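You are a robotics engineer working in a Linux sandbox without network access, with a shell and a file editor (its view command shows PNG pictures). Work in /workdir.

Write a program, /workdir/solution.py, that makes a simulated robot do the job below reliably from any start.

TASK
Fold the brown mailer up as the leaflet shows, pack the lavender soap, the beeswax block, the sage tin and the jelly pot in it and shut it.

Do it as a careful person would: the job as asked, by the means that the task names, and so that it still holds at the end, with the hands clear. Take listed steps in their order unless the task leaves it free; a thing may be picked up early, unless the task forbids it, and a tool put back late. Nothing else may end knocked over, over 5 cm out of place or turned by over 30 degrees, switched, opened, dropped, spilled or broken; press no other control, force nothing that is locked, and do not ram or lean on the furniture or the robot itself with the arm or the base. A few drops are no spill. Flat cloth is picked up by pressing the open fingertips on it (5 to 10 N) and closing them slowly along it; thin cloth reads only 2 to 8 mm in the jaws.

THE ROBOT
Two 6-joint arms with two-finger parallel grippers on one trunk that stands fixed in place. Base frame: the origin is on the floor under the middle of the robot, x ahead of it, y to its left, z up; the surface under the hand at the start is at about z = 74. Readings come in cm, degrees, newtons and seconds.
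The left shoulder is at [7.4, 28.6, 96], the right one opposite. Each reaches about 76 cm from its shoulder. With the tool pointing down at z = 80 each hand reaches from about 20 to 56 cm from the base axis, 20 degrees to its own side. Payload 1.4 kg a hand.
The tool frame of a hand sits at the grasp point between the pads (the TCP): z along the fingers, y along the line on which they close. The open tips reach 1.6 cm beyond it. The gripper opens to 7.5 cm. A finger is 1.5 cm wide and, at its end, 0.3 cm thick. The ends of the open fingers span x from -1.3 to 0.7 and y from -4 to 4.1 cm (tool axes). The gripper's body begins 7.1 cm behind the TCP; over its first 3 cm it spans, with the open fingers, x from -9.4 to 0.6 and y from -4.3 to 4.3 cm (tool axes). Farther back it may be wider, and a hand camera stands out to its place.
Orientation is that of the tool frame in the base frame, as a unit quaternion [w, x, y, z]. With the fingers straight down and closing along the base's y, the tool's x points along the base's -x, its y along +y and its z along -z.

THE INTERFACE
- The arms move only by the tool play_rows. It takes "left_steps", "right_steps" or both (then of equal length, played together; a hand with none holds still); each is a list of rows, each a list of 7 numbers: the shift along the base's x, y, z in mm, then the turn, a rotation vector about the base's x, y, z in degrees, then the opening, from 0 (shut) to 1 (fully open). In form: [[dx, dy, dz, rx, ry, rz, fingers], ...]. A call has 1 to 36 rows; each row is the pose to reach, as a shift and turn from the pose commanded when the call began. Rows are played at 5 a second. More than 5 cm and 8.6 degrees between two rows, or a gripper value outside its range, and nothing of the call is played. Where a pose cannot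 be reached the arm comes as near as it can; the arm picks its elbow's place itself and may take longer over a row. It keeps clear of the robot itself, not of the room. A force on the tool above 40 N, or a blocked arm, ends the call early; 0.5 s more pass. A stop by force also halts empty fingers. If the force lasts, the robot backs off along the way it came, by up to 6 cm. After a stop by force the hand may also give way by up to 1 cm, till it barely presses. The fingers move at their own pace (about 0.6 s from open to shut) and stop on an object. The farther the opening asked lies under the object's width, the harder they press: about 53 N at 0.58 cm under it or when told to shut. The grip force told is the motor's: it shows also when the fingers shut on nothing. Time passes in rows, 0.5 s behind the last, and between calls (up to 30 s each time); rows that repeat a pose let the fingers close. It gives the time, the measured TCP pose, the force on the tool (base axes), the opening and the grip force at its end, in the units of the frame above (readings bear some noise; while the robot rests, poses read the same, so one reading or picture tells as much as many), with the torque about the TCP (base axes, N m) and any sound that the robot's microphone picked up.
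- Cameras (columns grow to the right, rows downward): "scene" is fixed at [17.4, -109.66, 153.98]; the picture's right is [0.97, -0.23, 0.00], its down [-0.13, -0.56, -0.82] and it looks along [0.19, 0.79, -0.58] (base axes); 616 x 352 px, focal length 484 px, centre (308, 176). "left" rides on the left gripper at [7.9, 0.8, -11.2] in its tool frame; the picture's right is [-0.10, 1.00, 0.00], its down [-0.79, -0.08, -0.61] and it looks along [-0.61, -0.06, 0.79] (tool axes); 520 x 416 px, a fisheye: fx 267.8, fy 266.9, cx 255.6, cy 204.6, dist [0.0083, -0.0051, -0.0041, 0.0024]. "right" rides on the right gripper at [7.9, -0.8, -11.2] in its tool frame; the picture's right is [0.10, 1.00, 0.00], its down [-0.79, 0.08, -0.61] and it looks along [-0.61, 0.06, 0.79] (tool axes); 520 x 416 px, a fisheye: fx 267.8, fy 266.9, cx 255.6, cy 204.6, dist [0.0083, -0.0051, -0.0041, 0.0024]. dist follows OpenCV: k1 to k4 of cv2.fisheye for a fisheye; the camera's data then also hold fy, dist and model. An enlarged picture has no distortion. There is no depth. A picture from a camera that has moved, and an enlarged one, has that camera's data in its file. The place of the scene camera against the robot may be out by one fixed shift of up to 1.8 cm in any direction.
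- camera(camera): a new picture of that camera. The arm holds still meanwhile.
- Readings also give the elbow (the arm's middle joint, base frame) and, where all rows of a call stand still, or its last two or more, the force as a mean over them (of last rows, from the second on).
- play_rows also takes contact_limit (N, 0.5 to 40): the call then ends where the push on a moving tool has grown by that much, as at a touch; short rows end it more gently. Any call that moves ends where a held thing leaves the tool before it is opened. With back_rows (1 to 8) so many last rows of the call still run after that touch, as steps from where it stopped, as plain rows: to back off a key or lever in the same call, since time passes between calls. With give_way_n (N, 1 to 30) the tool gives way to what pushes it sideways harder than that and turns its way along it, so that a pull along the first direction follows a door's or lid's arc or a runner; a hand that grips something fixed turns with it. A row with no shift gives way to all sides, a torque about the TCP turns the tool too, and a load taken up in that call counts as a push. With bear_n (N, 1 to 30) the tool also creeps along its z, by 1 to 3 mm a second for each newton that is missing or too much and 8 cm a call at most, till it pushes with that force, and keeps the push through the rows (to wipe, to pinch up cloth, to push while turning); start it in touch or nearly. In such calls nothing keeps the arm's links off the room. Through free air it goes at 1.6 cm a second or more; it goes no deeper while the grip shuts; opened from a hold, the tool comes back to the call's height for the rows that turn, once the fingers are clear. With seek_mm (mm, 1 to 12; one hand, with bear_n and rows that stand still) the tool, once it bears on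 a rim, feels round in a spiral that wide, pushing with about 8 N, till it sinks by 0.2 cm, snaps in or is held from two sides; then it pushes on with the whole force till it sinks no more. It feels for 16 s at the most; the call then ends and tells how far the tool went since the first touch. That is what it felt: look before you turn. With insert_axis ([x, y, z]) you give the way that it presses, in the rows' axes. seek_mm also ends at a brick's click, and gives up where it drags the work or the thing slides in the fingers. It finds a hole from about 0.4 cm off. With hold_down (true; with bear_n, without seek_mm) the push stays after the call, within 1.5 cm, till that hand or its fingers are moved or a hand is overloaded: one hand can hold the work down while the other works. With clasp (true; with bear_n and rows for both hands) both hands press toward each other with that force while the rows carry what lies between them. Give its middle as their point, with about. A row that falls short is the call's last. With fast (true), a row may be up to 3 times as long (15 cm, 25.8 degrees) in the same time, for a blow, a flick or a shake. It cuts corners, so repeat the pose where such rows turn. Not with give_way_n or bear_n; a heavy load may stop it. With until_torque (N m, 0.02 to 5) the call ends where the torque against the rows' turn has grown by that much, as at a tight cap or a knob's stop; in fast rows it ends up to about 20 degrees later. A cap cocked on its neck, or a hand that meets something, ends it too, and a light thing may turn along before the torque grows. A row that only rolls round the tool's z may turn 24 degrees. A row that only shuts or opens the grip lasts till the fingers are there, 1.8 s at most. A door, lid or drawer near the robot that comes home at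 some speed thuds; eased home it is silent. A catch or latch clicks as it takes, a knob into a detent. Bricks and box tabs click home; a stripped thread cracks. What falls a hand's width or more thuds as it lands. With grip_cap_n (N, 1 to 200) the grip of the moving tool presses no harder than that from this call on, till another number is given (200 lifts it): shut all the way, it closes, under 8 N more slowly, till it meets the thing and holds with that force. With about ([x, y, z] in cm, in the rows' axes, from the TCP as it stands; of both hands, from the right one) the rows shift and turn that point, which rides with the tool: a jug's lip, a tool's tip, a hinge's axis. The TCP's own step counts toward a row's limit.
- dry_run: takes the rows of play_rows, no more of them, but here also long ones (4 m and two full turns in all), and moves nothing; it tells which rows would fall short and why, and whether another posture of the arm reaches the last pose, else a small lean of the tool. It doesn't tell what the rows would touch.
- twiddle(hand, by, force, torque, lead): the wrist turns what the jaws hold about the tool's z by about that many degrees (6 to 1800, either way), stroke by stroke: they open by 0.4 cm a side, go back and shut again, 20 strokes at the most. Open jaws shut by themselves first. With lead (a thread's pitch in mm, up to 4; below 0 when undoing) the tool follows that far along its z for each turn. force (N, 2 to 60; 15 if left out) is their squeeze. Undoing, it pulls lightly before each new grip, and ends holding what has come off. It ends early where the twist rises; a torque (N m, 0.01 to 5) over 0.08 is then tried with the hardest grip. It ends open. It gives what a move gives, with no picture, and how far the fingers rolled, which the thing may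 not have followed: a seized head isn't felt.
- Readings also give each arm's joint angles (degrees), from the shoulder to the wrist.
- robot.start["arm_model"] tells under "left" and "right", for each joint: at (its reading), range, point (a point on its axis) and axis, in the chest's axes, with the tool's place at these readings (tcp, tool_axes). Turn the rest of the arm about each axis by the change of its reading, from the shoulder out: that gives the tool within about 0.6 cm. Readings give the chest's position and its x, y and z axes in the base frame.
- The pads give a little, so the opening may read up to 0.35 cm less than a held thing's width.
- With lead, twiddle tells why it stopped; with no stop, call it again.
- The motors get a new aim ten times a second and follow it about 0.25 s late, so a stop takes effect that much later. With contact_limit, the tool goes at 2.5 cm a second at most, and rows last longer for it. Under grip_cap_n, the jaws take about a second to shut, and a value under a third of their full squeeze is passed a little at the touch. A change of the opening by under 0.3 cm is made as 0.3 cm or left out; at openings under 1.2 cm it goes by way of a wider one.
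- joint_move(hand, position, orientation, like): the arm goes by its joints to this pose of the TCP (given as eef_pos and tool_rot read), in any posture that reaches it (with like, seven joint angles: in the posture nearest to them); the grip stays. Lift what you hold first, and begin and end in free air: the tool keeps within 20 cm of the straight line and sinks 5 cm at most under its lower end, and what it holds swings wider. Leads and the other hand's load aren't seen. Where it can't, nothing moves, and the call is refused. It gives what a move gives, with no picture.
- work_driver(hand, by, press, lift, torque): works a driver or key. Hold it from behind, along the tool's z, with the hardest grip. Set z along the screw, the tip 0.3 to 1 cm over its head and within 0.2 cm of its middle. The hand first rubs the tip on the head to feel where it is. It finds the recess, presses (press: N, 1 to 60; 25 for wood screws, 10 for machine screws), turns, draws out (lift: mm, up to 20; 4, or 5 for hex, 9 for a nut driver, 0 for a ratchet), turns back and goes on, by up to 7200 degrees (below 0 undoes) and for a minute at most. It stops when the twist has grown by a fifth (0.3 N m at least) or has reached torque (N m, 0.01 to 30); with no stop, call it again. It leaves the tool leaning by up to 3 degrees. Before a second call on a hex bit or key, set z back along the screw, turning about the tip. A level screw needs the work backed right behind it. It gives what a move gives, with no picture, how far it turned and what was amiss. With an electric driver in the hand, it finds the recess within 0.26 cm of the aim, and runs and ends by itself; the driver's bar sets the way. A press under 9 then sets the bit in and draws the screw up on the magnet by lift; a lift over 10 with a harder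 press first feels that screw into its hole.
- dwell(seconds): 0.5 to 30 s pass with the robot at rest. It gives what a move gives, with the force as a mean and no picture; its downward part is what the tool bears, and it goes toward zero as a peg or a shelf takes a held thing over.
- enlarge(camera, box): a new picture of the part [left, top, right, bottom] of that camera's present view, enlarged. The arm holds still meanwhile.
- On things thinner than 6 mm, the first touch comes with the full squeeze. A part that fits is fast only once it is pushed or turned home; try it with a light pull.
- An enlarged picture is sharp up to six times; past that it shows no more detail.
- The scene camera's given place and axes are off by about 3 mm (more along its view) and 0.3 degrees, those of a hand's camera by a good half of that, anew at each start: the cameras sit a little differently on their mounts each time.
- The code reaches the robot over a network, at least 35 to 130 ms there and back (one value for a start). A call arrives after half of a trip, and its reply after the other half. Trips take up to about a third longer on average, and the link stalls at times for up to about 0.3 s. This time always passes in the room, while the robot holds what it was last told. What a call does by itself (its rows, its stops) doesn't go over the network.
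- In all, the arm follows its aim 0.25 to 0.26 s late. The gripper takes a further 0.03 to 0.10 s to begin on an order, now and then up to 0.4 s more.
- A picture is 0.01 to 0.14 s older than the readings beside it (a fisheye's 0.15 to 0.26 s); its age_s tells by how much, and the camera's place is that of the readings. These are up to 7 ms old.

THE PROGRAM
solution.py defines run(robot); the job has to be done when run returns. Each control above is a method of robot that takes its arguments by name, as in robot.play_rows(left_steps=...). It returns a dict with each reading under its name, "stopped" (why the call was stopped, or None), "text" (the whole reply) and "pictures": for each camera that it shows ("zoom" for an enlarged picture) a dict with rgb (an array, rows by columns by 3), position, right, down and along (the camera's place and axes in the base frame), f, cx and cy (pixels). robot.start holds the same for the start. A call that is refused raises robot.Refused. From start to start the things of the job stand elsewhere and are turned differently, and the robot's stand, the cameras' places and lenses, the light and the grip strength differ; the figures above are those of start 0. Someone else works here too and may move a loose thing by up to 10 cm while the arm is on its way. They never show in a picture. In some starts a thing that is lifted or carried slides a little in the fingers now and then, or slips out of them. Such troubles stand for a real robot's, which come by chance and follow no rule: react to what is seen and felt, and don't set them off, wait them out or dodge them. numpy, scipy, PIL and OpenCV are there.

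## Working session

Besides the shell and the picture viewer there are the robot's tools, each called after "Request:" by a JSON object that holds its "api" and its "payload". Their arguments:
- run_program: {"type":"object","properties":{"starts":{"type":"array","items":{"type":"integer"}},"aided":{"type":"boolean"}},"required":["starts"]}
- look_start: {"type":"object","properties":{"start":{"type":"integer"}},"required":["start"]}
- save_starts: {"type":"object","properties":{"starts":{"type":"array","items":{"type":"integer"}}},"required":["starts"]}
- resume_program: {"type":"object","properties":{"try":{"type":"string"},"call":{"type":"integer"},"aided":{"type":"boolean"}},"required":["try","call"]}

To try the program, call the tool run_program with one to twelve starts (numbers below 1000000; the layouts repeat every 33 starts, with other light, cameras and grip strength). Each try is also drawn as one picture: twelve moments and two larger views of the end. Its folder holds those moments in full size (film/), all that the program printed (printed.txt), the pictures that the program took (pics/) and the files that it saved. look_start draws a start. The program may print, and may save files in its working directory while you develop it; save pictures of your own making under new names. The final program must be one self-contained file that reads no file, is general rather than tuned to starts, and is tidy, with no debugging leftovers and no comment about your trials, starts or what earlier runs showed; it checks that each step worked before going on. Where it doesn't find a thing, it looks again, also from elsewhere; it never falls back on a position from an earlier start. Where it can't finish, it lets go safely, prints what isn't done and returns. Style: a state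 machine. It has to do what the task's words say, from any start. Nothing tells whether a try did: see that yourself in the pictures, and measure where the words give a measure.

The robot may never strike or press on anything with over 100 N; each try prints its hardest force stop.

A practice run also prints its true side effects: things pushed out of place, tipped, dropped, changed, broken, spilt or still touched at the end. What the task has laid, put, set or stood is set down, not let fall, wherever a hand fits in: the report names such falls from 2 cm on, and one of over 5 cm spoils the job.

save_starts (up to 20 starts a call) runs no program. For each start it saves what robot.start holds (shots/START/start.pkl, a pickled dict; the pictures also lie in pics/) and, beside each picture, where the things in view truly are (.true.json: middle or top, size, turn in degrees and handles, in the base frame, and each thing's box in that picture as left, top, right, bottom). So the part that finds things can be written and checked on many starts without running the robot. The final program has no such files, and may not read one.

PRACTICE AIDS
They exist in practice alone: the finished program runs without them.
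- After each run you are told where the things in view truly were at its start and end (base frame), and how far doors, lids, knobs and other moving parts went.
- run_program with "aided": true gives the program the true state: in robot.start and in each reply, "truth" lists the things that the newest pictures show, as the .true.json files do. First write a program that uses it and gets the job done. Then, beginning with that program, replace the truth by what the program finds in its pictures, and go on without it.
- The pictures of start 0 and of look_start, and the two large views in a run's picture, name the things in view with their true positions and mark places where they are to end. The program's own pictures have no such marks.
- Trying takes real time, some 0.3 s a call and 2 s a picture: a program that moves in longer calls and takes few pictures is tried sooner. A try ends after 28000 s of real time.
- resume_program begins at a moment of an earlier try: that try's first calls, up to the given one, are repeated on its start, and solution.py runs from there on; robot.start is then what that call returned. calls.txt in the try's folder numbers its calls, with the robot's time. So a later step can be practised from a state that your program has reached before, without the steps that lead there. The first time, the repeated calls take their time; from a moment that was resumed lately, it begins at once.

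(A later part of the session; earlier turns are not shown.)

```bash
cd /workdir/dev; cat src/j_fold.py
```

```text
# ---------------------------------------------------------------- the folds of the mailer

BENCH = flat_pose(43, 0, 0)
STRADDLES = [(v, tilt, back) for v in (0, 1.5) for tilt in (0, -10) for back in (1, -1)]


def flap_of(side):
    return [name + SUFFIX[side] for name in ('outer', 'top', 'inner')]


class Folder(Hands):
    """The ways in which the hands get at each fold."""

    # card that lies flat on the table

    def plan_flick(self, side, names, edge, marks):
        """An open finger's pad on the cut edge of the last of these panels. marks: (folds, push inwards, push upwards, sink)."""
        s = SIGN[side]
        stances = [(lean, ahead, back) for lean in (10, 15) for ahead in (0, 8, 16, 24) for back in (-1, 1)]
        dislike = np.array([(lean - 10) / 20 + (ahead / 20) ** 2 for lean, ahead, _ in stances])

        def station(folds, inwards, upwards, shift):
            tip = apply(panel_poses({**self.belief.angles, **folds})[names[-1]], (edge[0], s * edge[1], 0.05)) + shift
            poses = [pad(tip, slanting(ahead, -lean * s), back * X, -s * Y, 3.0) for lean, ahead, back in stances]
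            return Station(poses, 3.0, (0, -s * inwards, upwards), folds, names, dislike)

        flat = dict.fromkeys(names, 0.0)
        return self.plan_rigid(side, [station(flat, 0, 0, (0, 0.9 * s, 1.5)), station(flat, 0, 0, 0)]
                               + [station(dict(zip(names, folds)), inwards, upwards, -sink * Z) for folds, inwards, upwards, sink in marks])

    def flick(self, side, planner):
        """Sets a pad on the table beside a cut edge, slides it against the edge and lifts that by friction."""
        course = self.prepare([(partial(planner, side), FLOOR_SPOTS)], 28)
        inwards, T = -SIGN[side] * Y, course.ways[1].T
        self.go({side: shifted(T, -0.9 * inwards - 0.5 * Z)}, speed=0.5)
        self.go({side: Way(shifted(T, -0.9 * inwards), None, -6 * Z)}, leading=0)
        self.felt(side, TABLE)
        for down in (4, 2.5, 1, -0.5, -2):
            self.go({side: Way(T, None, 4 * inwards - down * Z)}, speed=0.5, leading=0)
            if (self.here(side)[:3, 3] - T[:3, 3]) @ inwards > 0:
                break
        self.go({side: course.ways[2:]}, speed=0.9, ramp=4, leading=0)
        self.belief.nudged(0.2, 0.7)

    def plan_ear_flick(self, side):
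        return self.plan_flick(side, ['backear' + SUFFIX[side]], (8.9, 15.2), [([8], 4, 3.5, 0), ([25], 3.6, 2.3, 0), ([50], 2.6, 0.9, 0)])

    def plan_flap_flick(self, side):
        return self.plan_flick(side, flap_of(side), (-0.5, 22.87), [
            ((3, 2, 2), 4, 4, 0), ((10, 6, 6), 4, 4, 0), ((25, 8, 8), 4, 3, 0), ((40, 8, 8), 3.5, 2, 0.2), ((55, 8, 8), 3, 1, 0.6),
            ((70, 8, 8), 2.5, 0, 1), ((80, 8, 8), 2.5, 0, 1.4), ((60, 5, 5), 1, 0, 1.4), ((35, 2, 2), 0, 0, 1), ((30, 2, 2), 0, 0, -3)])

    def flick_ear(self, side):
        self.flick(side, self.plan_ear_flick)
        self.go({side: [self.here(side), shifted(self.here(side), 4 * SIGN[side] * Y)]}, speed=1.2)
        self.belief.expect('backear' + SUFFIX[side], 12, 7)

    def raise_flap(self, side):
        names = flap_of(side)
        self.flick(side, self.plan_flap_flick)
        self.belief.expect(names[0], 40, 10)
        self.belief.loosen(names[1:], 2.5)

    def plan_pry(self, side):
        """The lower of the open fingers slides in under the raised back ear and on under the back wall, and lifts that."""
        s = SIGN[side]
        stances = [(lean, yaw) for lean in (64, 60) for yaw in (8, 15, 22, 29, 36)]
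        dislike = np.array([(64 - lean) / 20 + ((yaw - 15) / 20) ** 2 for lean, yaw in stances])
        spare = ('back', 'lid', 'backear' + SUFFIX[side], 'wing' + SUFFIX[side])

        def station(tip, push=(0, 0, 0), folds=None):
            poses = [pad(tip, leaning(-90 * s, lean) + np.tan(np.radians(yaw)) * X, -X, Z, 5.0) for lean, yaw in stances]
            return Station(poses, 5.0, push, folds, spare, dislike)

        def lifting(angle, force):
            point, towards = spot_on({'back': angle}, 'back', (11.1, 7.8 * s))
            return station(point, force * towards, {'back': angle})

        sliding = [station((11, v * s, z)) for v, z in ((18, 3), (16.5, 0.7), (15.3, 0.2), (14, 0.2), (11, 0.4), (9.8, 0.7), (7.5, 0.7))]
        leaving = [lifting(18, 0), station((11, 12 * s, 2)), station((11, 17.5 * s, 2))]
        return self.plan_rigid(side, sliding + [lifting(20, 5), lifting(35, 6.5), lifting(46, 7)] + leaving)

    def pry(self, side):
        far_ear = [(u, -v * SIGN[side], CARD) for u in (8.5, 10) for v in (11, 12.5)]
        course = self.prepare([(partial(self.plan_pry, side), far_ear)])
        self.go({side: course.ways[1]}, speed=1.2)
        self.settle([side])
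        self.watch(side)
        self.busy.add(side)
        self.go({side: course.ways[2:7]}, speed=0.6)
        self.belief.expect('back', 6, 3)
        self.belief.loosen(['backear' + SUFFIX[side]], 8)
        self.belief.nudged(0.5, 2)
        self.hold(self.plan_hold(course, FLOOR_SPOTS, 28), 28)
        extra = 1.0
        for way in course.ways[7:10]:
            for _ in range(3):
                self.shove(side, [Way(way.T, None, extra * way.push)], speed=0.7)
                lag = (apply(way.T, TIP * Z) - self.tip(side)) @ unit(way.push)
                extra = np.clip(extra + 0.35 * lag, 0.3, 2.0)
                if lag < 0.35:
                    break
        self.shove(side, course.ways[10:])
        self.busy.discard(side)
        self.belief.expect('back', self.creased('back', 44), 5)
        self.belief.nudged(0.7, 3)

    def plan_haul(self, side, places):
        s = SIGN[side]
        return self.plan_twist(side, 'wing' + SUFFIX[side], [(19.8, 12.4 * s), (17.8, 12.2 * s), (15.8, 11.3 * s)], s * np.arange(200, 290, 7),
                               [{}] * len(places), places)

    def haul(self, goal):
        """Pinches a wing of the raised lid and takes the mailer to a place on the table."""
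        self.let_go()
        places = [blend(self.belief.box, goal, s) for s in (0.33, 0.67, 1)]
        course = min((self.plan_haul(side, places) for side in SIDES), key=lambda course: course.cost)
        side = course.side
        self.retire(OTHER[side])
        self.approach(course)
        self.seize(course)
        T = self.here(side)
        self.move({side: [shifted(place @ T, 0.5 * Z) for place in [self.belief.box] + places] + [goal @ T]}, speed=1.2)
        self.settle([side], 0.3)
        self.belief.box = goal
        self.belief.forget_place(1.0, 3.0)
        self.belief.loosen(['back', course.panel], 5)
        self.release(side)
        return side

    def scoop_front(self, side):
        """The other hand lifts the mailer by a wing and lowers its front wall on a finger of this one, which then raises it."""
        s, other, box = SIGN[side], OTHER[side], self.belief.box

        def scoop(tip, lean=43, width=OPEN, push=(0, 0, 0)):
            return Way(pad(tip, leaning(-15 * s, lean), heading(75 * s), X, width), width, push)

        def raising(angle):
            point, towards = spot_on({'front': angle}, 'front', (-11.15, 6.5 * s))
            if angle < 47:
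                point = spot_on({'front': angle}, 'front', (-12.38, 6.5 * s))[0] + np.interp(angle, (20, 47), (3, 1.23)) * leaning(0, 43)
                towards = unit(towards + 0.4 * X)
            return scoop(point, np.interp(angle, (60, 140), (43, 48)), np.interp(angle, (25, 50), (6, 2.4)), self.spring('front', angle) / 4.7 * towards)

        self.let_go()
        self.bring(side, scoop((-15.5, 6.5 * s, 3.5), 40))
        self.settle([side])
        self.watch(side)
        self.go({side: scoop((-15, 6.5 * s, 1.5), 40)}, speed=1.0)
        self.busy.add(side)
        tilt = np.clip(self.belief.angles['back'] - 77, 0, 12)
        low = about((FLOOR_HALF[0], 0, 0), Y, tilt)
        high = shifted(low, (5.2 + 18.5 * np.sin(np.radians(15 - tilt))) * Z)
        course = self.plan_haul(other, [box @ high, box @ low])
        self.approach(course)
        self.seize(course)
        T = self.here(other)
        self.go({other: high @ T}, speed=1.0)
        self.go({side: scoop((-9.2, 6.5 * s, 1.5))}, speed=0.8)
        self.settle([side], 0.2, 2)
        self.go({other: low @ T}, speed=0.8)
        self.release(other)
        self.belief.expect('front', 45, 10)
        T = hand((0.8, -3.8 * s, CARD + 0.25), slanting(3, 21 * s), heading(-110 * s))
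        self.bring(other, Way(shifted(T, 4 * Z), 0))
        self.settle([other], 0.3)
        self.go({other: T}, speed=0.7)
        self.go({other: Way(T, None, -12 * Z)}, speed=0.7)
        self.bear_down(other, 28)
        self.shove(side, [raising(a) for a in (40, 50, 60, 75, 90, 105, 115)], speed=0.8)
        rest = self.creased('front', 108)
        self.shove(side, [raising(a) for a in (95, 75, 55)])
        self.reach_for(side, shifted(self.meant(side), (-2.5, 0, 3)))
        self.busy.discard(side)
        self.belief.expect('front', rest, 10)
        self.belief.loosen(['back', course.panel], 7)
        self.belief.nudged(1.0, 3)
        self.let_go()

    # the side walls

    def plan_roll(self, side):
        """The inner finger leads the flap over the ears; the outer one then comes down outside, and the two squeeze."""
        s, (outer, top, inner) = SIGN[side], flap_of(side)
        first, stations = self.belief.angles[outer], []
        for raised, rolled, lean, width, force, reach in (
                (first - 14, 4, 35, 0, 0, 8), (first - 8, 4, 35, 0, 0, 4.3), (60, 8, 32, 0, 1.5, 4.3), (88, 18, 28, 0, 3, 4.3),
                (90, 35, 22, 0, 4, 4.3), (90, 55, 15, 0, 4.5, 4.3), (90, 72, 8, 3, 5, 4.3), (90, 88, 0, 6.8, 5, 4.3),
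                (90, 105, 0, 6.2, 4, 4.3), (90, 120, 0, 5, 4, 4.3), (90, 135, 0, 4.1, 4, 4.3), (90, 150, 0, 3.1, 4, 4.3),
                (90, 165, 0, 2.1, 2, 4.3), (90, 180, 0, 0.9, 0, 4.3)):
            folds = {outer: raised, top: min(0.75 * rolled, 90), inner: rolled - min(0.75 * rolled, 90)}
            T = panel_poses(folds)[inner]
            push = force * (T[:3, 2] - s * T[:3, 1] * np.interp(raised + rolled, (150, 200), (0.4, 0)))
            poses = [pad(apply(T, (u, s * (16.81 + reach), -0.15)), slanting(ahead, -lean * s), -X, s * Y, width)
                     for u in (-1.5, -0.5, 0.5) for ahead in (16, 22, 28, 34, 40)]
            stations.append(Station(poses, width, push, folds, (outer, top, inner, 'frontear' + SUFFIX[side], 'backear' + SUFFIX[side])))
        return self.plan_rigid(side, stations)

    def roll(self, side):
        """Rolls a side wall over the ears, squeezes it and drags its tabs down; tells whether they clicked."""
        course = self.prepare([(partial(self.plan_roll, side), FLOOR_SPOTS)])
        self.shove(side, course.ways[1:], speed=0.8)
        self.busy.add(side)
        self.grip(side, 0)
        clicked = 'click' in self.reply['text']
        for push in (0, 12, 18, 24):
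            if not clicked:
                self.go({side: Way(course.ways[-1].T, 0, -push * Z)}, speed=0.8, hold=5, grip_cap_n=9)
                clicked = 'click' in self.reply['text']
        self.go({side: course.ways[-1].T})
        self.grip(side, 3.0)
        self.go({side: shifted(self.meant(side), 7.5 * Z)}, speed=1.5, grip_cap_n=200)
        self.busy.discard(side)
        for name in flap_of(side):
            self.belief.expect(name, 90, 2.5)
        return clicked

    def press_home(self, side):
        """Presses on the top of a rolled wall; tells whether its tabs clicked."""
        poses = touching(np.array([0.7, 9.35 * SIGN[side], 6.7]), -Z, UPRIGHT)
        course = self.plan_rigid(side, [Station(shifted(poses, 2 * Z), dislike=3 * (1 + poses[:, 2, 2])), Station(poses, push=-19 * Z)],
                                 others=self.balls(OTHER[side]))
        above, down = course.ways
        self.approach(course)
        self.go({side: [down.T, down]}, speed=0.7, hold=2)
        clicked = 'click' in self.reply['text']
        self.go({side: [down.T, above]})
        return clicked

    # the lid

    def turn_wing(self, side, to=120):
        """Pinches a wing of the lid and turns it in."""
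        s, wing = SIGN[side], 'wing' + SUFFIX[side]
        first = self.belief.angles[wing]
        steps = [{wing: a} for a in stages(first, to, 30)[1:]] + [{wing: 0.6 * to}]
        course = self.prepare([(partial(self.plan_twist, side, wing, [(20.3, 12.4 * s)], s * np.arange(220, 280, 10), steps),
                                rim_spots(OTHER[side]))])
        self.seize(course)
        self.twist(course, [{wing: a} for a in stages(first, to, 12)])
        self.robot.dwell(seconds=5)
        self.twist(course, [{wing: a} for a in stages(to, 0.6 * to, 12)])
        self.release(side)
        self.belief.expect(wing, self.creased(wing, to), 9)
        self.belief.nudged(0.3, 1)

    def plan_tuck(self, side, to):
        lid = 80 - self.belief.angles['back']
        steps = [{'lid': lid, 'tuck': a} for a in (to / 3, to * 2 / 3, to)] + [{'tuck': 0.55 * to}]
        course = self.plan_twist(side, 'tuck', [(27.6, 5.0 * SIGN[side])], SIGN[side] * np.arange(180, 260, 10), steps)
        course.lid, course.to = lid, to
        return course

    def turn_tuck(self):
        """Pinches the tuck flap and turns it towards the tray; gives the hand that did."""
        course = self.prepare([(partial(self.plan_tuck, side, to), rim_spots(OTHER[side])) for to in (90, 80) for side in self.free_first()])
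        first, lid, to = self.belief.angles, course.lid, course.to
        self.seize(course)
        self.twist(course, [{'lid': first['lid'] + min(2 * s, 1) * (lid - first['lid']), 'tuck': first['tuck'] + s * (to - first['tuck'])}
                            for s in np.linspace(0, 1, 8)])
        self.robot.dwell(seconds=15)
        self.twist(course, [{'lid': lid, 'tuck': 0.8 * to}, {'tuck': 0.55 * to}])
        self.release(course.side)
        self.belief.expect('tuck', self.creased('tuck', to, True), 6)
        self.belief.loosen(['lid'], 3)
        return course.side

    def straddling(self, side, lid, tuck, lean=None, slack=0.0, off=0.0):
        """Open fingers across the ridge between lid and tuck flap: one on the flap, the other slack cm above the lid."""
        folds = {'lid': lid, 'tuck': tuck}
        angles = {**self.belief.angles, **folds}
        (low, inwards), (high, downwards) = spot_on(angles, 'tuck', (28.3, 0)), spot_on(angles, 'lid', (21.0, 0))
        levers = np.array([[lever(angles, crease, low, axis) for axis in (X, Z)] for crease in folds])
        push = np.linalg.solve(levers, [self.spring(crease, angle) for crease, angle in folds.items()]) @ (X, Z)
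        if not slack:
            push = leaning(0, 28) * min(self.spring('lid', lid) / lever(angles, 'lid', (low + high) / 2, leaning(0, 28)), 8)
        lean = angles['back'] + lid + tuck / 2 - 180 if lean is None else lean
        width = min(((low - high) @ downwards + slack) / (turn(Y, -lean)[:, 0] @ -downwards), OPEN)
        poses = [pad(low + off * Z + v * SIGN[side] * Y, turn(Y, -lean) @ turn(X, tilt * SIGN[side]) @ -Z, back * Y, X, width)
                 for v, tilt, back in STRADDLES]
        return Station(poses, width, push * (not off), folds, ('lid', 'tuck'))

    def lid_pressing(self, side, lid, lean, width, force):
        folds = {'lid': lid, 'tuck': 180 - lid}
        high = spot_on({**self.belief.angles, **folds}, 'lid', (21.0, 0))[0]
        poses = [pad(high + v * SIGN[side] * Y, turn(Y, -lean) @ turn(X, tilt * SIGN[side]) @ -Z, back * Y, -X, width) for v, tilt, back in STRADDLES]
        return Station(poses, width, -force * Z, folds, ('lid', 'tuck'))

    def plan_shut(self, side):
        lid, tuck = self.belief.angles['lid'], self.belief.angles['tuck']
        lean = np.interp(lid, (0, 35), (20, 4))
        before = [self.straddling(side, lid, tuck, lean, 1.5, off) for off in (4.0, 1.0)]
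        folding = [self.straddling(side, lid + s ** 0.7 * (30 - lid), tuck + s * (118 - tuck), lean + s * (3 - lean), min(1.5, 5.5 - 5 * s))
                   for s in np.linspace(0, 1, 7)]
        lowering = [self.straddling(side, a, 118 + 0.12 * (a - 32)) for a in (32, 41, 50, 58, 64, 70)]
        pressing = [self.lid_pressing(side, *mark) for mark in ((72, 24, 4.2, 4), (75, 8, 5.5, 5), (83, 0, 6, 6), (92, 0, 6, 9))]
        return self.plan_rigid(side, before + folding + lowering + pressing + [self.lid_pressing(side, 72, 0, 6, 0)])

    def shut_lid(self):
        """One open hand folds the tuck flap under, leads it in behind the front wall and presses the lid home."""
        self.let_go()
        course = min((self.plan_shut(side) for side in SIDES), key=lambda course: course.cost)
        self.approach(course)
        side, path = course.side, [station.way(course.picks[0]) for station in self.plan_shut(course.side).stations]
        self.go({side: path[1]}, speed=1.2)
        for way in path[2:-1]:
            self.shove(side, [way], speed=0.6)
        self.robot.dwell(seconds=25)
        self.shove(side, [Way(path[-2].T), path[-1]], speed=0.6)
        for name in ('lid', 'tuck', 'wingL', 'wingR'):
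            self.belief.expect(name, 90, 2)
        self.belief.nudged(1.0, 3)
        return side
```

```bash
cd /workdir/dev; cat src/e_body.py; cat src/h_look.py
```

```text
# ---------------------------------------------------------------- moving the arms

OPEN = 7.5
TIP = 1.6
MOST_PUSH = 29.0


class Trouble(Exception):
    """A step did not go as it should."""


class Way:
    """A pose for a tool to pass, with its opening (None: as before) and the force (N) that its tip is to exert."""

    def __init__(self, T, grip=None, push=(0, 0, 0)):
        self.T, self.grip = T, grip
        self.push = np.array(push, float) / max(np.linalg.norm(push) / MOST_PUSH, 1)

    def carried(self, frame):
        return Way(frame @ self.T, self.grip, frame[:3, :3] @ self.push)


def ways(path):
    return [w if isinstance(w, Way) else Way(w) for w in (path if isinstance(path, list) else [path])]


class Arm:
    def __init__(self, side, chain, reply):
        self.side, self.chain = side, chain
        self.read(reply)
        self.rest()
        self.grip = min(self.width, OPEN)

    def read(self, reply):
        self.read_pose = read_pose(reply, self.side)
        self.q, _ = self.chain.solve(self.read_pose, np.array(reply[self.side + '_joint angles'], float)[self.chain.used])
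        self.width = reply[self.side + '_width']
        self.force = np.array(reply[self.side + '_force'], float)

    def rest(self):
        self.command, self.aim, self.lead, self.push = self.read_pose, self.q.copy(), np.zeros(6), np.zeros(3)
        self.adrift = True

    def braced(self, Q, push):
        """The joint angles to ask for, so that the soft joints stand at Q while the tip pushes."""
        R, p, points, axes = self.chain.forward_many(np.atleast_2d(Q))
        torque = np.cross(axes, (p + TIP * R[:, :, 2])[:, None] - points) @ push / 100
        return Q + np.degrees(torque / JOINT_STIFFNESS)

    def commanded(self, aim, lead, push):
        q = self.braced(aim, push)[0] + lead
        return self.chain.forward(np.clip(q, self.chain.range[:, 0] + 2.5, self.chain.range[:, 1] - 2.5))[0]


class Body:
    """The two arms, moved by where their tools truly are."""

    def __init__(self, robot):
        self.robot = robot
        chains = make_chains(robot.start)
        self.arms = {side: Arm(side, chains[side], robot.start) for side in SIDES}
        self.belief = Belief(chains)
        self.reply = robot.start

    def tool(self, side):
        return self.belief.tool(side, self.arms[side].q)

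    def aimed(self, side):
        return self.belief.tool(side, self.arms[side].aim)

    def take(self, reply):
        for side, arm in self.arms.items():
            before = arm.q
            arm.read(reply)
            self.belief.joints_moved(side, arm.q - before)
        self.reply = reply

    def anchor(self, side):
        """Makes the pose at which an arm stands its commanded pose, which a broken-off move leaves unknown."""
        arm = self.arms[side]
        try:
            reply = self.robot.joint_move(hand=side, position=self.reply[side + '_eef_pos'],
                                          orientation=self.reply[side + '_tool_rot'], like=self.reply[side + '_joint angles'])
        except self.robot.Refused:
            return
        arm.rest()
        arm.adrift = False
        self.take(reply)

    def play(self, plans, **options):
        """Plays rows of (joint aim, lead against friction, push, opening) for one or both arms."""
        for first in range(0, len(next(iter(plans.values()))), 36):
            steps, asked = {}, {}
            for side, plan in plans.items():
                arm = self.arms[side]
                asked[side] = [(arm.commanded(*row[:3]), *row) for row in plan[first:first + 36]]
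                steps[side + '_steps'] = [[*(10 * (T[:3, 3] - arm.command[:3, 3])).tolist(),
                                           *np.degrees(rotvec(T[:3, :3] @ arm.command[:3, :3].T)).tolist(),
                                           float(np.clip(grip / OPEN, 0, 1))] for T, _, _, _, grip in asked[side]]
            reply = self.robot.play_rows(**steps, **options)
            self.take(reply)
            short = dict(re.findall(r'(left|right) hand out of reach.*?row (\d+)', reply['text']))
            last = min(map(int, short.values()), default=0) - 1
            for side in plans:
                arm = self.arms[side]
                arm.command, arm.aim, arm.lead, arm.push, arm.grip = asked[side][last]
                if reply['stopped'] or side in short:
                    arm.rest()
            for side in plans:
                if self.arms[side].adrift and not self.arms[side].push.any():
                    self.anchor(side)
            if reply['stopped'] or short:
                return False
        return True

    def move(self, paths, speed=2.5, hold=0, ramp=3.0, leading=0.85, **options):
        """Takes the tools along their ways (base frame), the two in step; speed is in cm a row."""
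        paths = {side: [Way(self.aimed(side), self.arms[side].grip, self.arms[side].push)] + ways(path) for side, path in paths.items()}
        legs = max(len(path) for path in paths.values()) - 1
        counts = np.ones(legs, int)
        for path in paths.values():
            path += [path[-1]] * (legs + 1 - len(path))
            for i, (a, b) in enumerate(zip(path, path[1:])):
                distance, angle = gap(a.T, b.T)
                strain = np.linalg.norm(b.push - a.push)
                counts[i] = max(counts[i], 1 + int(max(distance / speed, angle / min(6.0, 4 * speed)) + strain / ramp))
        plans = {side: [] for side in paths}
        for side, path in paths.items():
            arm = self.arms[side]
            q, lead, grip = arm.aim, arm.lead, arm.grip
            for a, b, count in zip(path, path[1:], counts):
                before, grip = grip, grip if b.grip is None else b.grip
                for s in np.arange(1, count + 1) / count:
                    aim, room = self.belief.joints_for(side, blend(a.T, b.T, s), q)
                    if room < 1.0:
                        raise Trouble(f'the {side} hand cannot reach {np.round(b.T[:3, 3], 1)}')
                    lead = np.clip(lead + np.clip(3 * (aim - q), -0.6, 0.6), -leading * JOINT_FRICTION, leading * JOINT_FRICTION)
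                    q = aim
                    plans[side].append((q, lead, a.push + s * (b.push - a.push), before + s * (grip - before)))
            plans[side] += [plans[side][-1]] * hold
        return self.play(plans, **options)

    def follow(self, side, path, grip):
        """Takes one arm through these postures."""
        arm = self.arms[side]
        plan, lead = [], arm.lead
        for a, b in zip(path, path[1:]):
            poses = [arm.chain.forward(a + s * (b - a))[0] for s in np.linspace(0, 1, 9)]
            distance, angle = 8 * np.max([gap(A, B) for A, B in zip(poses, poses[1:])], axis=0)
            count = 1 + int(max(distance / 2.6, angle / 6.0))
            for s in np.arange(1, count + 1) / count:
                lead = np.clip(lead + np.clip(3 * (b - a) / count, -0.6, 0.6), -0.85 * JOINT_FRICTION, 0.85 * JOINT_FRICTION)
                plan.append((a + s * (b - a), lead, np.zeros(3)))
            if len(path) > 2:
                plan.append(plan[-1])
        grips = np.linspace(arm.grip, grip, len(plan) + 1)[1:]
        return self.play({side: [(*row, g) for row, g in zip(plan, grips)]})

    def settle(self, sides, within=0.12, tries=3):
        """Works off what joint friction has left between aim and reading; in free air only."""
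        for _ in range(tries):
            plans = {}
            for side in sides:
                arm = self.arms[side]
                distance, angle = gap(self.tool(side), self.aimed(side))
                if distance > within or angle > 10 * within:
                    miss = arm.aim - arm.q
                    pull = arm.lead + miss
                    back = (miss * pull < 0.25 * JOINT_FRICTION * np.abs(miss)) & (np.abs(miss) > 0.15)
                    lead = np.where(back, np.sign(miss) * 0.7 * JOINT_FRICTION, arm.lead + 0.9 * miss)
                    plans[side] = [(arm.aim, np.clip(lead, -2.5 * JOINT_FRICTION, 2.5 * JOINT_FRICTION), arm.push, arm.grip)]
            if not plans:
                return
            self.play(plans)

    def felt(self, side, height):
        """The lowest corner of the fingertips rests on something of this height."""
        arm = self.arms[side]
        corners = apply(self.tool(side), [(x, y * (arm.width / 2 + t), TIP) for x in (-0.6, 0.6) for y in (-1, 1) for t in (0, 0.3)])
        lowest = corners[corners[:, 2].argmin()]
        miss = height - lowest[2]
        if abs(miss) < 1.0:
            self.belief = self.belief.measured(self.belief.arm_jacobian(side, arm.q, lowest)[2], miss, 0.05)
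        return miss

    def shoot(self, side):
        view = View(self.robot.camera(camera=side)['pictures'][side])
        prepare(view)
        arm = self.arms[side]
        return dict(side=side, view=view, q=arm.q.copy(), mount=inverse(arm.read_pose) @ view.read_pose)

    def digest(self, shot):
        self.belief, share = observe(self.belief, shot)
        return share


# ---------------------------------------------------------------- moving about and looking

SURVEY = (42, 2), (34, 30), (56, 28)
WIDER_SURVEY = (24, 46), (46, 48), (62, 12), (30, 14)


class Lookout(Planner):
    """Moves the hands in the mailer's frame, and keeps track of the mailer and the goods."""

    def __init__(self, robot):
        super().__init__(robot)
        self.things = make_things()
        self.busy = set()
        self.lenses = {side: View(robot.start['pictures'][side]) for side in SIDES}
        self.mounts = {side: inverse(self.arms[side].read_pose) @ self.lenses[side].read_pose for side in SIDES}
        self.far_end = 58.0
        self.mind()

    def here(self, side):
        return inverse(self.belief.box) @ self.tool(side)

    def meant(self, side):
        return inverse(self.belief.box) @ self.aimed(side)

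    def tip(self, side):
        return apply(self.here(side), TIP * Z)

    def go(self, paths, **options):
        return self.move({side: [way.carried(self.belief.box) for way in ways(path)] for side, path in paths.items()}, **options)

    def grip(self, side, width, **options):
        self.go({side: Way(self.meant(side), width)}, hold=3, **options)

    def bring(self, side, way, load=None):
        """Takes a hand to a pose through free air; the other hand makes room if it is idle."""
        way, other = way.carried(self.belief.box), OTHER[side]
        centres, radii = arm_balls(self.belief, side, self.posture(side, way.T), OPEN)
        if room_between(centres, radii, self.balls(other))[0] < 5:
            self.retire(other)
        path = self.route(side, way, load)
        if path is None and other not in self.busy:
            self.retire(other)
            path = self.route(side, way, load)
        if path is None or not self.follow(side, path, self.arms[side].grip if way.grip is None else way.grip):
            raise Trouble(f'the {side} hand did not get to {np.round(way.T[:3, 3], 1)}')

    def retire(self, side):
        s = SIGN[side]
        way = Way(hand((31, 32 * s, TABLE + 22), leaning(-50 * s, 28), heading(150 * s)))
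        if side not in self.busy and gap(way.T, self.aimed(side))[0] > 1.5:
            path = self.route(side, way)
            if path is None or not self.follow(side, path, 0):
                raise Trouble(f'the {side} hand cannot get out of the way')

    def reach_for(self, side, T):
        """Moves a hand straight towards a pose, as far as the arm reaches."""
        poses = np.array([blend(self.meant(side), T, s) for s in np.linspace(1, 0, 10)])
        reached = self.belief.postures(side, self.belief.box @ poses)[1] > 3
        if reached.any():
            self.go({side: poses[reached.argmax()]}, speed=1.5)

    def mind(self, but=None, only=None):
        """Has the hands keep off the goods, and off whatever stands behind the place where the blank lay."""
        goods = [thing.points() for thing in (self.things if only is None else only) if thing.pose is not None and thing is not but]
        behind = np.array([(self.far_end + 2 + 0.6 * z, y, TABLE + z) for y in range(-34, 35, 2) for z in range(0, 30, 2)])
        for thing in self.things:
            if thing.pose is not None:
                behind = behind[np.linalg.norm(behind - thing.pose[:3, 3], axis=1) > 8]
        self.cloud = np.vstack([behind] + goods)

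    def sight(self, shot):
        return shot['view'], self.belief.tool(shot['side'], shot['q']) @ shot['mount']

    def overlook(self, side, point, distance, slant=0):
        """A picture from above a point (base frame), or from so many degrees off the vertical."""
        poses = viewing(np.array(point, float), distance)
        moved = np.abs(self.belief.postures(side, poses)[0] - self.arms[side].q).max(axis=1)
        off = np.degrees(np.arccos(-(ATTITUDES @ SIGHT)[:, 2])) - slant
        course = self.plan_rigid(side, [Station(inverse(self.belief.box) @ poses, dislike=(off / 36) ** 2 + moved / 300)])
        if course.cost < AWKWARD:
            self.bring(side, course.ways[0])
        return self.shoot(side)

    def watch(self, side):
        """Looks at the mailer from where a hand is; it must lie about where it was."""
        shot = self.shoot(side)
        share = self.digest(shot)
        if share is not None and share < FOUND:
            self.belief.nudged(1.2, 4)
            self.belief.loosen([name for name, angle in self.belief.angles.items() if abs(angle) > 5], 6)
            if (self.digest(shot) or 0) < FOUND:
                raise Trouble('the mailer is not where it was')
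        return shot

    def locate_mailer(self, shots, shift, degrees):
        """Searches these pictures for the mailer; tells whether it was found."""
        before = self.belief.copy()
        self.belief.box = search_mailer([self.sight(shot) for shot in shots], self.belief.angles, self.belief.box, shift, degrees)
        self.belief.forget_place(2.0, 4.0)
        if max(self.digest(shot) or 0 for shot in shots) > 0.6:
            return True
        self.belief = before
        return False

    def locate_goods(self, shots):
        """Takes each missing thing to lie where these pictures agree best that it does."""
        for thing in reversed(self.things):
            if thing.pose is None:
                taken = np.array([other.pose[:3, 3] for other in self.things if other.pose is not None] + [0 * Z])
                found = [(place, score) for shot in shots for place, score in thing.sightings(*self.sight(shot))
                         if cdist([place[:3, 3]], taken).min() > 3.2]
                if found:
                    places, scores = map(np.array, zip(*found))
                    votes = (cdist(places[:, :2, 3], places[:, :2, 3]) < 4.5) * scores ** 2
                    near = votes[votes.sum(axis=1).argmax()]
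                    if near.sum() > thing.least ** 2:
                        thing.pose = flat_pose(*(near @ places[:, :2, 3] / near.sum()), yaw_of(places[near.argmax()]))

    def clearness(self, side, T, name, angle):
        """How much a hand's camera would tell of a fold."""
        view, camera, angles = self.lenses[side], T @ self.mounts[side], {**self.belief.angles, name: angle}
        edges = visible_edges(view, camera, angles)
        edges = subset(edges, edges['pixel'][:, 1] < 160 + 1.4 * np.abs(edges['pixel'][:, 0] - view.centre[0]))
        balls = self.balls(OTHER[side])
        centres = apply(inverse(self.belief.box @ camera), balls[:, :3])
        along = np.clip(edges['point'] @ centres.T / dots(edges['point'], edges['point'])[:, None], 0, 1)
        edges = subset(edges, (np.linalg.norm(along[..., None] * edges['point'][:, None] - centres, axis=2) > balls[:, 3] + 0.5).all(axis=1))
        slopes = np.minimum(np.abs(edge_slopes(view, camera, angles, edges)[1][:, NAMES.index(name)]), 1)
        return slopes ** 2 @ np.where(edges['outline'], 1, 0.4) * min(edges['outline'].sum() / 80, 1)

    def vantage(self, side, name, used):
        """A pose from which a fold shows well, unlike those that were used."""
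        angle = self.belief.angles[name]
        middle = apply(panel_poses(self.belief.angles)[name], PANEL_POINTS[name].mean(axis=0))
        station = Station(viewing(middle, 25))
        cost = self.awkwardness(side, station, self.balls(OTHER[side]))
        cost += np.abs(self.belief.postures(side, self.belief.box @ station.poses)[0] - self.arms[side].q).max(axis=1) / 200
        cost += 3 * (tree_of(self.mailer()).query(apply(self.belief.box, station.poses[:, :3, 3]))[0] < 5)
        for T in used:
            cost += 3 * (ATTITUDES @ SIGHT @ (T[:3, :3] @ SIGHT) > 0.9)
        order = np.argsort(cost)[:max(1, (cost < 1.3).sum())]
        picks = order[np.unique(np.round(3.5 * ATTITUDES[order] @ SIGHT), axis=0, return_index=True)[1]]
        return station.poses[min(picks, key=lambda i: cost[i] - sum(np.log(0.3 + self.clearness(side, station.poses[i], name, a))
                                                                    for a in (angle, angle - 20)))]

    def inspect(self, side, name):
        """Measures a fold, from new places till a picture agrees with what was expected or with another picture."""
        guesses, used = [(self.belief.angles[name], max(1.5 * self.belief.doubts[name], 6))], []
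        for _ in range(4):
            used.append(self.vantage(side, name, used))
            self.bring(side, Way(used[-1], 0))
            self.belief.expect(name, guesses[0][0], 35)
            self.watch(side)
            angle = self.belief.angles[name]
            if self.belief.doubts[name] < 6:
                if any(abs(angle - guess) < within for guess, within in guesses):
                    return angle
                guesses.append((angle, 6))
        self.belief.expect(name, guesses[-1][0], 8)
        return guesses[-1][0]
```

```bash
cd /workdir/dev; cat src/f_plan.py
```

```text
# ---------------------------------------------------------------- keeping clear of things

PLATE_FRONT, PLATE_TOP = 15.0, 90.5
BLADE = ((1.2, -0.5, 0.4), (0.0, -1.5, 0.55), (-1.5, -2.8, 1.0), (-3.0, -4.0, 1.5), (-4.4, -5.4, 2.1), (-5.6, -8.2, 2.3))


def hand_balls(width):
    """Balls (x, y, z, radius; tool frame) that fill the hand, the fingers first."""
    fingers = [(x, s * min(width / 2 + t / 2, 4.3 - t / 2), z, max(t / 2, 0.3))
               for z, far, t in BLADE for s in (1, -1)
               for x in np.linspace(0.65 - max(t / 2, 0.3), far, 2 + int(-far / 1.8))]
    body = [(x, y, -7.55, 1.25) for x in (-8.3, -5.7, -3.1, -0.5) for y in (-3.2, -1.1, 1.1, 3.2)]
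    wrist = [(-4.45, 0, z, 3.2) for z in (-11.0, -14.5, -18.0)]
    camera = [(7.9, 0, -11.2, 2.2), (4.5, 0, -11.3, 1.0), (2.5, 0, -11.3, 1.0), (0, 0, -11.3, 1.5)]
    return np.array(fingers + body + wrist + camera), len(fingers)


def arm_balls(belief, side, Q, width, load=None):
    """Centres (postures, balls, 3) and radii of the balls that fill hand and forearm."""
    joints, foot, tip = belief.errors(side)
    R, p, points, axes = belief.chains[side].forward_many(np.atleast_2d(Q) + joints)
    balls, _ = hand_balls(width)
    if load is not None:
        balls = np.vstack([balls, load])
    s = np.linspace(0, 1, 6)[None, :, None]
    centres = np.concatenate([np.einsum('nij,mj->nmi', R, balls[:, :3] + tip) + p[:, None],
                              points[:, 2:3] * (1 - s) + points[:, 3:4] * s,
                              points[:, 4:5] + np.array([0.0, 3.8])[:, None] * axes[:, 4:5]], axis=1) + foot
    return centres, np.r_[balls[:, 3], 6.5, 6.5, 6.0, 5.2, 4.4, 4.4, 3.8, 4.3]


def room_needed(width, count):
    """Room (cm) that each of an arm's balls should keep from the things; none for the fingertips."""
    balls, _ = hand_balls(width)
    away = np.hypot(balls[:, 0], TIP - balls[:, 2])
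    return np.r_[np.where(away < 2.0, 0.0, np.minimum(0.13 * away, 1.3)), np.full(count - len(balls), 1.5)]


def penalty(ratio):
    """Small where there is more room than needed (ratio 1), steep where there is none."""
    return np.exp(np.minimum(3 * (0.5 - ratio), 8))


def make_panel_points(step=0.7):
    grid = np.stack(np.meshgrid(np.arange(-13, 31, step), np.arange(-24, 24, step)), -1).reshape(-1, 2)
    points = {}
    for i, name in enumerate(NAMES):
        inner = grid[inside_outline(PANELS[name][3], grid)]
        points[name] = np.vstack([np.c_[inner, np.full(len(inner), CARD / 2)], EDGE_PLACE[EDGE_PANEL == i]])
    return points


PANEL_POINTS = make_panel_points()


def mailer_points(box, angles, names=NAMES):
    poses = panel_poses(angles)
    return np.vstack([apply(box @ poses[name], PANEL_POINTS[name]) for name in names])


def tree_of(points):
    return cKDTree(points, leafsize=32, balanced_tree=False, compact_nodes=False)


def room_to(tree, centres, radii, enough=4.0):
    """Per posture and ball, the room to a tree's nearest point, up to what is enough."""
    room, bounds = np.zeros(centres.shape[:2]), np.ceil(radii + enough)
    for bound in np.unique(bounds):
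        room[:, bounds == bound] = tree.query(centres[:, bounds == bound], distance_upper_bound=bound)[0]
    return np.minimum(room - radii, enough)


def room_to_plate(centres, radii):
    beyond = np.maximum(centres[..., [0, 2]] - (PLATE_FRONT, PLATE_TOP), 0)
    return (np.linalg.norm(beyond, axis=-1) - radii).min(axis=-1)


def room_between(centres, radii, others):
    """Per posture, the room between its balls and other balls (x, y, z, radius)."""
    room, k = np.full(len(centres), 8.0), radii > 0.5
    for radius in np.unique(others[:, 3]):
        room = np.minimum(room, room_to(tree_of(others[others[:, 3] == radius, :3]), centres[:, k], radii[k] + radius, 8.0).min(axis=1))
    return room


class Route:
    """Finds a way in joint space that keeps one arm off the table, the robot and a cloud of points."""

    def __init__(self, belief, side, width, cloud, other, load=None):
        self.belief, self.side, self.width, self.load = belief, side, width, load
        self.tree, self.other = tree_of(cloud), other
        self.range = belief.chains[side].range + (6, -6)
        self.random = np.random.default_rng(0)

    def room(self, Q):
        """Per posture: room (cm) to the things, the table, the robot's plate and the other arm."""
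        centres, radii = arm_balls(self.belief, self.side, Q, self.width, self.load)
        things = room_to(self.tree, centres, radii, 3.0).min(axis=1)
        table = (centres[..., 2] - radii).min(axis=1) - TABLE
        return np.c_[things, table, room_to_plate(centres, radii), room_between(centres, radii, self.other)]

    def free(self, a, b):
        count = 2 + int(np.abs(b - a) @ (0.9, 0.9, 0.8, 0.5, 0.4, 0.25) / 1.2)
        Q = a + np.linspace(0, 1, count)[:, None] * (b - a)
        need = np.tile((2.2, 2.0, 1.0, 3.5), (count, 1))
        for end, room in self.ends:
            away = np.abs(Q - end) @ (0.7, 0.7, 0.6, 0.4, 0.3, 0.15)
            need = np.minimum(need, room - 0.25 + 0.12 * np.maximum(away[:, None] - 3, 0))
        return (self.room(Q[::4]) >= need[::4]).all() and (self.room(Q) >= need).all()

    def find(self, start, goal):
        self.ends = list(zip((start, goal), self.room(np.array([start, goal]))))
        if self.free(start, goal):
            return [start, goal]
        trees = [[[start]], [[goal]]]
        for attempt in range(700):
            mine, theirs = trees[attempt % 2], trees[1 - attempt % 2]
            spread = np.array([14, 14, 16, 18, 18, 20]) * min(0.4 + attempt / 60, 2.0)
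            aim = start + self.random.random() * (goal - start) + spread * self.random.normal(size=6)
            aim = np.clip(aim, *self.range.T)
            branch = min(mine, key=lambda path: np.abs(path[-1] - aim).sum())
            reach = np.abs(aim - branch[-1]).max()
            aim = branch[-1] + (aim - branch[-1]) * min(1.0, self.random.uniform(4, 40) / reach)
            if not self.free(branch[-1], aim):
                continue
            mine.append(branch + [aim])
            for path in sorted(theirs, key=lambda path: np.abs(path[-1] - aim).sum())[:2]:
                if self.free(aim, path[-1]):
                    whole = mine[-1] + path[::-1]
                    return self.shortened(whole if attempt % 2 == 0 else whole[::-1])
        return None

    def shortened(self, path):
        for _ in range(2):
            path = [a + s * (b - a) for a, b in zip(path, path[1:]) for s in (0, 0.5)] + [path[-1]]
            short, i = [path[0]], 0
            while i < len(path) - 1:
                i = next((j for j in range(len(path) - 1, i + 1, -1) if self.free(path[i], path[j])), i + 1)
                short.append(path[i])
            path = short
        return path


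# ---------------------------------------------------------------- choosing how a hand stands

AWKWARD = 3.0
NOTHING = np.zeros((0, 4))
EYE, SIGHT = np.array([7.9, 0, -11.2]), unit([-0.3, 0, 1])


def hand(tip, along, back):
    """Tool pose with the fingers' ends at tip, pointing along, the camera's side towards back."""
    z = unit(along)
    x = unit(np.asarray(back, float) - z * np.dot(back, z))
    return pose(np.array([x, np.cross(z, x), z]).T, np.asarray(tip, float) - TIP * z)


def pad(tip, along, back, push, width):
    """The same for the open finger whose inner face leads in the direction of push."""
    T = hand(tip, along, back)
    return T @ pose(p=np.sign(T[:3, 1] @ push) * width / 2 * Y)


def drawn_back(T, distance):
    return T @ pose(p=-distance * Z)


def leaning(towards, degrees):
    """Finger direction: down, leaning by degrees towards a heading."""
    return heading(towards) * np.sin(np.radians(degrees)) - Z * np.cos(np.radians(degrees))


def slanting(ahead, left):
    """Finger direction: down, leaning by these degrees towards x and towards y."""
    return unit([np.tan(np.radians(ahead)), np.tan(np.radians(left)), -1])


def make_attitudes():
    """Turns of a hand: fingers down or leaning by up to 70 degrees, rolled in steps of 20."""
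    return np.array([turn(heading(towards + 90), -lean) @ turn(Z, back) @ np.diag([1.0, -1, -1])
                     for lean in range(0, 71, 10)
                     for towards in np.linspace(0, 360, max(1, round(36 * np.sin(np.radians(lean)))), endpoint=False)
                     for back in range(0, 360, 20)])


ATTITUDES = make_attitudes()


def touching(point, towards, attitudes=ATTITUDES):
    """Poses, one for each attitude, in which the shut fingertips touch this point as they push towards a direction."""
    poses = np.tile(np.eye(4), (len(attitudes), 1, 1))
    slopes = towards @ attitudes[:, :, :2]
    corner = np.einsum('nij,nj->ni', attitudes[:, :, :2], np.clip(8 * slopes, -1, 1) * (0.6, 0.3))
    poses[:, :3, :3] = attitudes
    poses[:, :3, 3] = point - corner - TIP * attitudes[:, :, 2]
    return poses


def viewing(point, distance, attitudes=ATTITUDES):
    """Poses, one for each attitude, in which the hand's camera has a free view of a point."""
    poses = np.tile(np.eye(4), (len(attitudes), 1, 1))
    poses[:, :3, :3] = attitudes
    poses[:, :3, 3] = point - attitudes @ (EYE + distance * SIGHT)
    return poses


class Station:
    """Poses (mailer frame) among which a hand is to choose at one point of its way. folds: the fold angles that
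    will have changed by then; spare: the panels that the hand is to touch there; place: where the mailer will have got to."""

    def __init__(self, poses, grip=0.0, push=(0, 0, 0), folds=None, spare=(), dislike=0.0, place=None):
        self.poses, self.grip, self.push, self.place = np.array(poses), grip, np.array(push, float), place
        self.folds, self.spare, self.dislike = folds or {}, spare, dislike + np.zeros(len(poses))

    def way(self, i):
        return Way(self.poses[i], self.grip, self.push)


class Course:
    """The pose that a hand has chosen at each of its stations, and the greatest awkwardness among them."""

    def __init__(self, side, stations, picks, cost):
        self.side, self.stations, self.picks, self.cost = side, stations, picks, cost
        self.ways = [station.way(i) for station, i in zip(stations, picks)]


class Planner(Body):
    """Chooses poses and routes that keep clear of the mailer, the other things and the robot."""

    def __init__(self, robot):
        super().__init__(robot)
        self.cloud = np.array([[200.0, 0, 0]])

    def balls(self, side, Q=None, width=None):
        arm = self.arms[side]
        Q = np.vstack([arm.q, arm.braced(arm.aim, arm.push)]) if Q is None else Q
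        centres, radii = arm_balls(self.belief, side, Q, arm.width if width is None else width)
        balls = np.c_[centres.reshape(-1, 3), np.tile(radii, len(centres))]
        return balls[balls[:, 3] > 0.5]

    def swept(self, course):
        """Balls that fill the room which an arm takes up along its course."""
        box, balls = self.belief.box, []
        for way in course.ways:
            q = self.belief.postures(course.side, box @ way.T[None])[0]
            balls.append(self.balls(course.side, np.vstack([q, self.arms[course.side].braced(q, box[:3, :3] @ way.push)]), way.grip))
        balls = np.vstack(balls)
        return balls[np.unique(np.round(balls * (1, 1, 1, 10)), axis=0, return_index=True)[1]]

    def mailer(self, folds=None, spare=(), place=None):
        return mailer_points(self.belief.box if place is None else place, {**self.belief.angles, **(folds or {})},
                             [name for name in NAMES if name not in spare])

    def awkwardness(self, side, station, others=NOTHING, cloud=NOTHING[:, :3], wanted=True):
        """For each pose of a station, a cost that grows as it nears the joints' ends, the things, the robot or other balls."""
        arm, box = self.arms[side], self.belief.box if station.place is None else station.place
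        Q, room = self.belief.postures(side, box @ station.poses)
        braced = arm.braced(Q, box[:3, :3] @ station.push)
        room = np.minimum(room, arm.chain.room(braced) + 2)
        total = np.full(len(Q), np.inf)
        i = np.flatnonzero((room > 3) & np.isfinite(station.dislike) & wanted)
        if not len(i):
            return total
        centres, radii = arm_balls(self.belief, side, Q[i], station.grip)
        need = room_needed(station.grip, len(radii))
        k = need > 0
        card = tree_of(np.vstack([self.mailer(station.folds, station.spare, box), cloud]))
        free = np.minimum(room_to(card, centres[:, k], radii[k] + CARD / 2, 2 * need[k]), centres[:, k, 2] - TABLE - radii[k])
        cost = penalty(room[i] / 14) + penalty((free / need[k]).min(axis=1)) + station.dislike[i]
        keep = cost < max(cost.min(), AWKWARD) + 2
        i, cost, centres = i[keep], cost[keep], centres[keep]
        free = room_to(tree_of(self.cloud), centres, radii)
        cost += penalty((free / np.maximum(need, 0.4)).min(axis=1))
        centres, radii = np.concatenate([centres, arm_balls(self.belief, side, braced[i], station.grip)[0]], axis=1), np.r_[radii, radii]
        cost += penalty((room_to_plate(centres, radii) - 1) / 2)
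        for part in np.array_split(np.argsort(cost), 1 + len(i) * len(others) // 200000):
            if cost[part[0]] < total.min():
                total[i[part]] = cost[part] + penalty((room_between(centres[part], radii, others) - 1.5) / 3)
        return total

    def plan_rigid(self, side, stations, **surroundings):
        """The course that takes the same pose of each station, with the least awkwardness."""
        costs = []
        for station in stations:
            costs.append(self.awkwardness(side, station, wanted=np.isfinite(costs[-1]) if costs else True, **surroundings))
        best = int(np.argmin(np.mean(costs, axis=0) + np.max(costs, axis=0)))
        return Course(side, stations, [best] * len(stations), max(cost[best] for cost in costs))

    def plan_supple(self, side, stations, **surroundings):
        """The course with the least awkwardness and turning in all."""
        costs = [self.awkwardness(side, station, **surroundings) for station in stations]
        usable = [np.argsort(cost)[:max(1, min(500, np.isfinite(cost).sum()))] for cost in costs]
        quats = [Rot.from_matrix(station.poses[i, :3, :3]).as_quat() for station, i in zip(stations, usable)]
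        total, came = costs[0][usable[0]], []
        for k in range(1, len(stations)):
            turned = 2 * np.degrees(np.arccos(np.minimum(np.abs(quats[k - 1] @ quats[k].T), 1)))
            paths = total[:, None] + (turned / 32) ** 2 + np.maximum(turned - 35, 0)
            came.append(paths.argmin(axis=0))
            total = paths.min(axis=0) + costs[k][usable[k]]
        chain = [int(total.argmin())]
        for step in reversed(came):
            chain.insert(0, step[chain[0]])
        picks = [i[k] for i, k in zip(usable, chain)]
        return Course(side, stations, picks, max(total.min() / len(stations), *(cost[i] for cost, i in zip(costs, picks))))

    def posture(self, side, T):
        q, room = self.belief.joints_for(side, T, None)
        if room < 1.0:
            raise Trouble(f'the {side} hand cannot reach {np.round(T[:3, 3], 1)}')
        return q

    def route(self, side, way, load=None):
        """Postures that take one tool through free air to a pose (base frame); None if no way is found."""
        arm = self.arms[side]
        width = max(arm.grip if way.grip is None else way.grip, arm.width)
        route = Route(self.belief, side, width, np.vstack([self.cloud, self.mailer()]), self.balls(OTHER[side]), load)
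        return route.find(arm.aim, self.posture(side, way.T))
```

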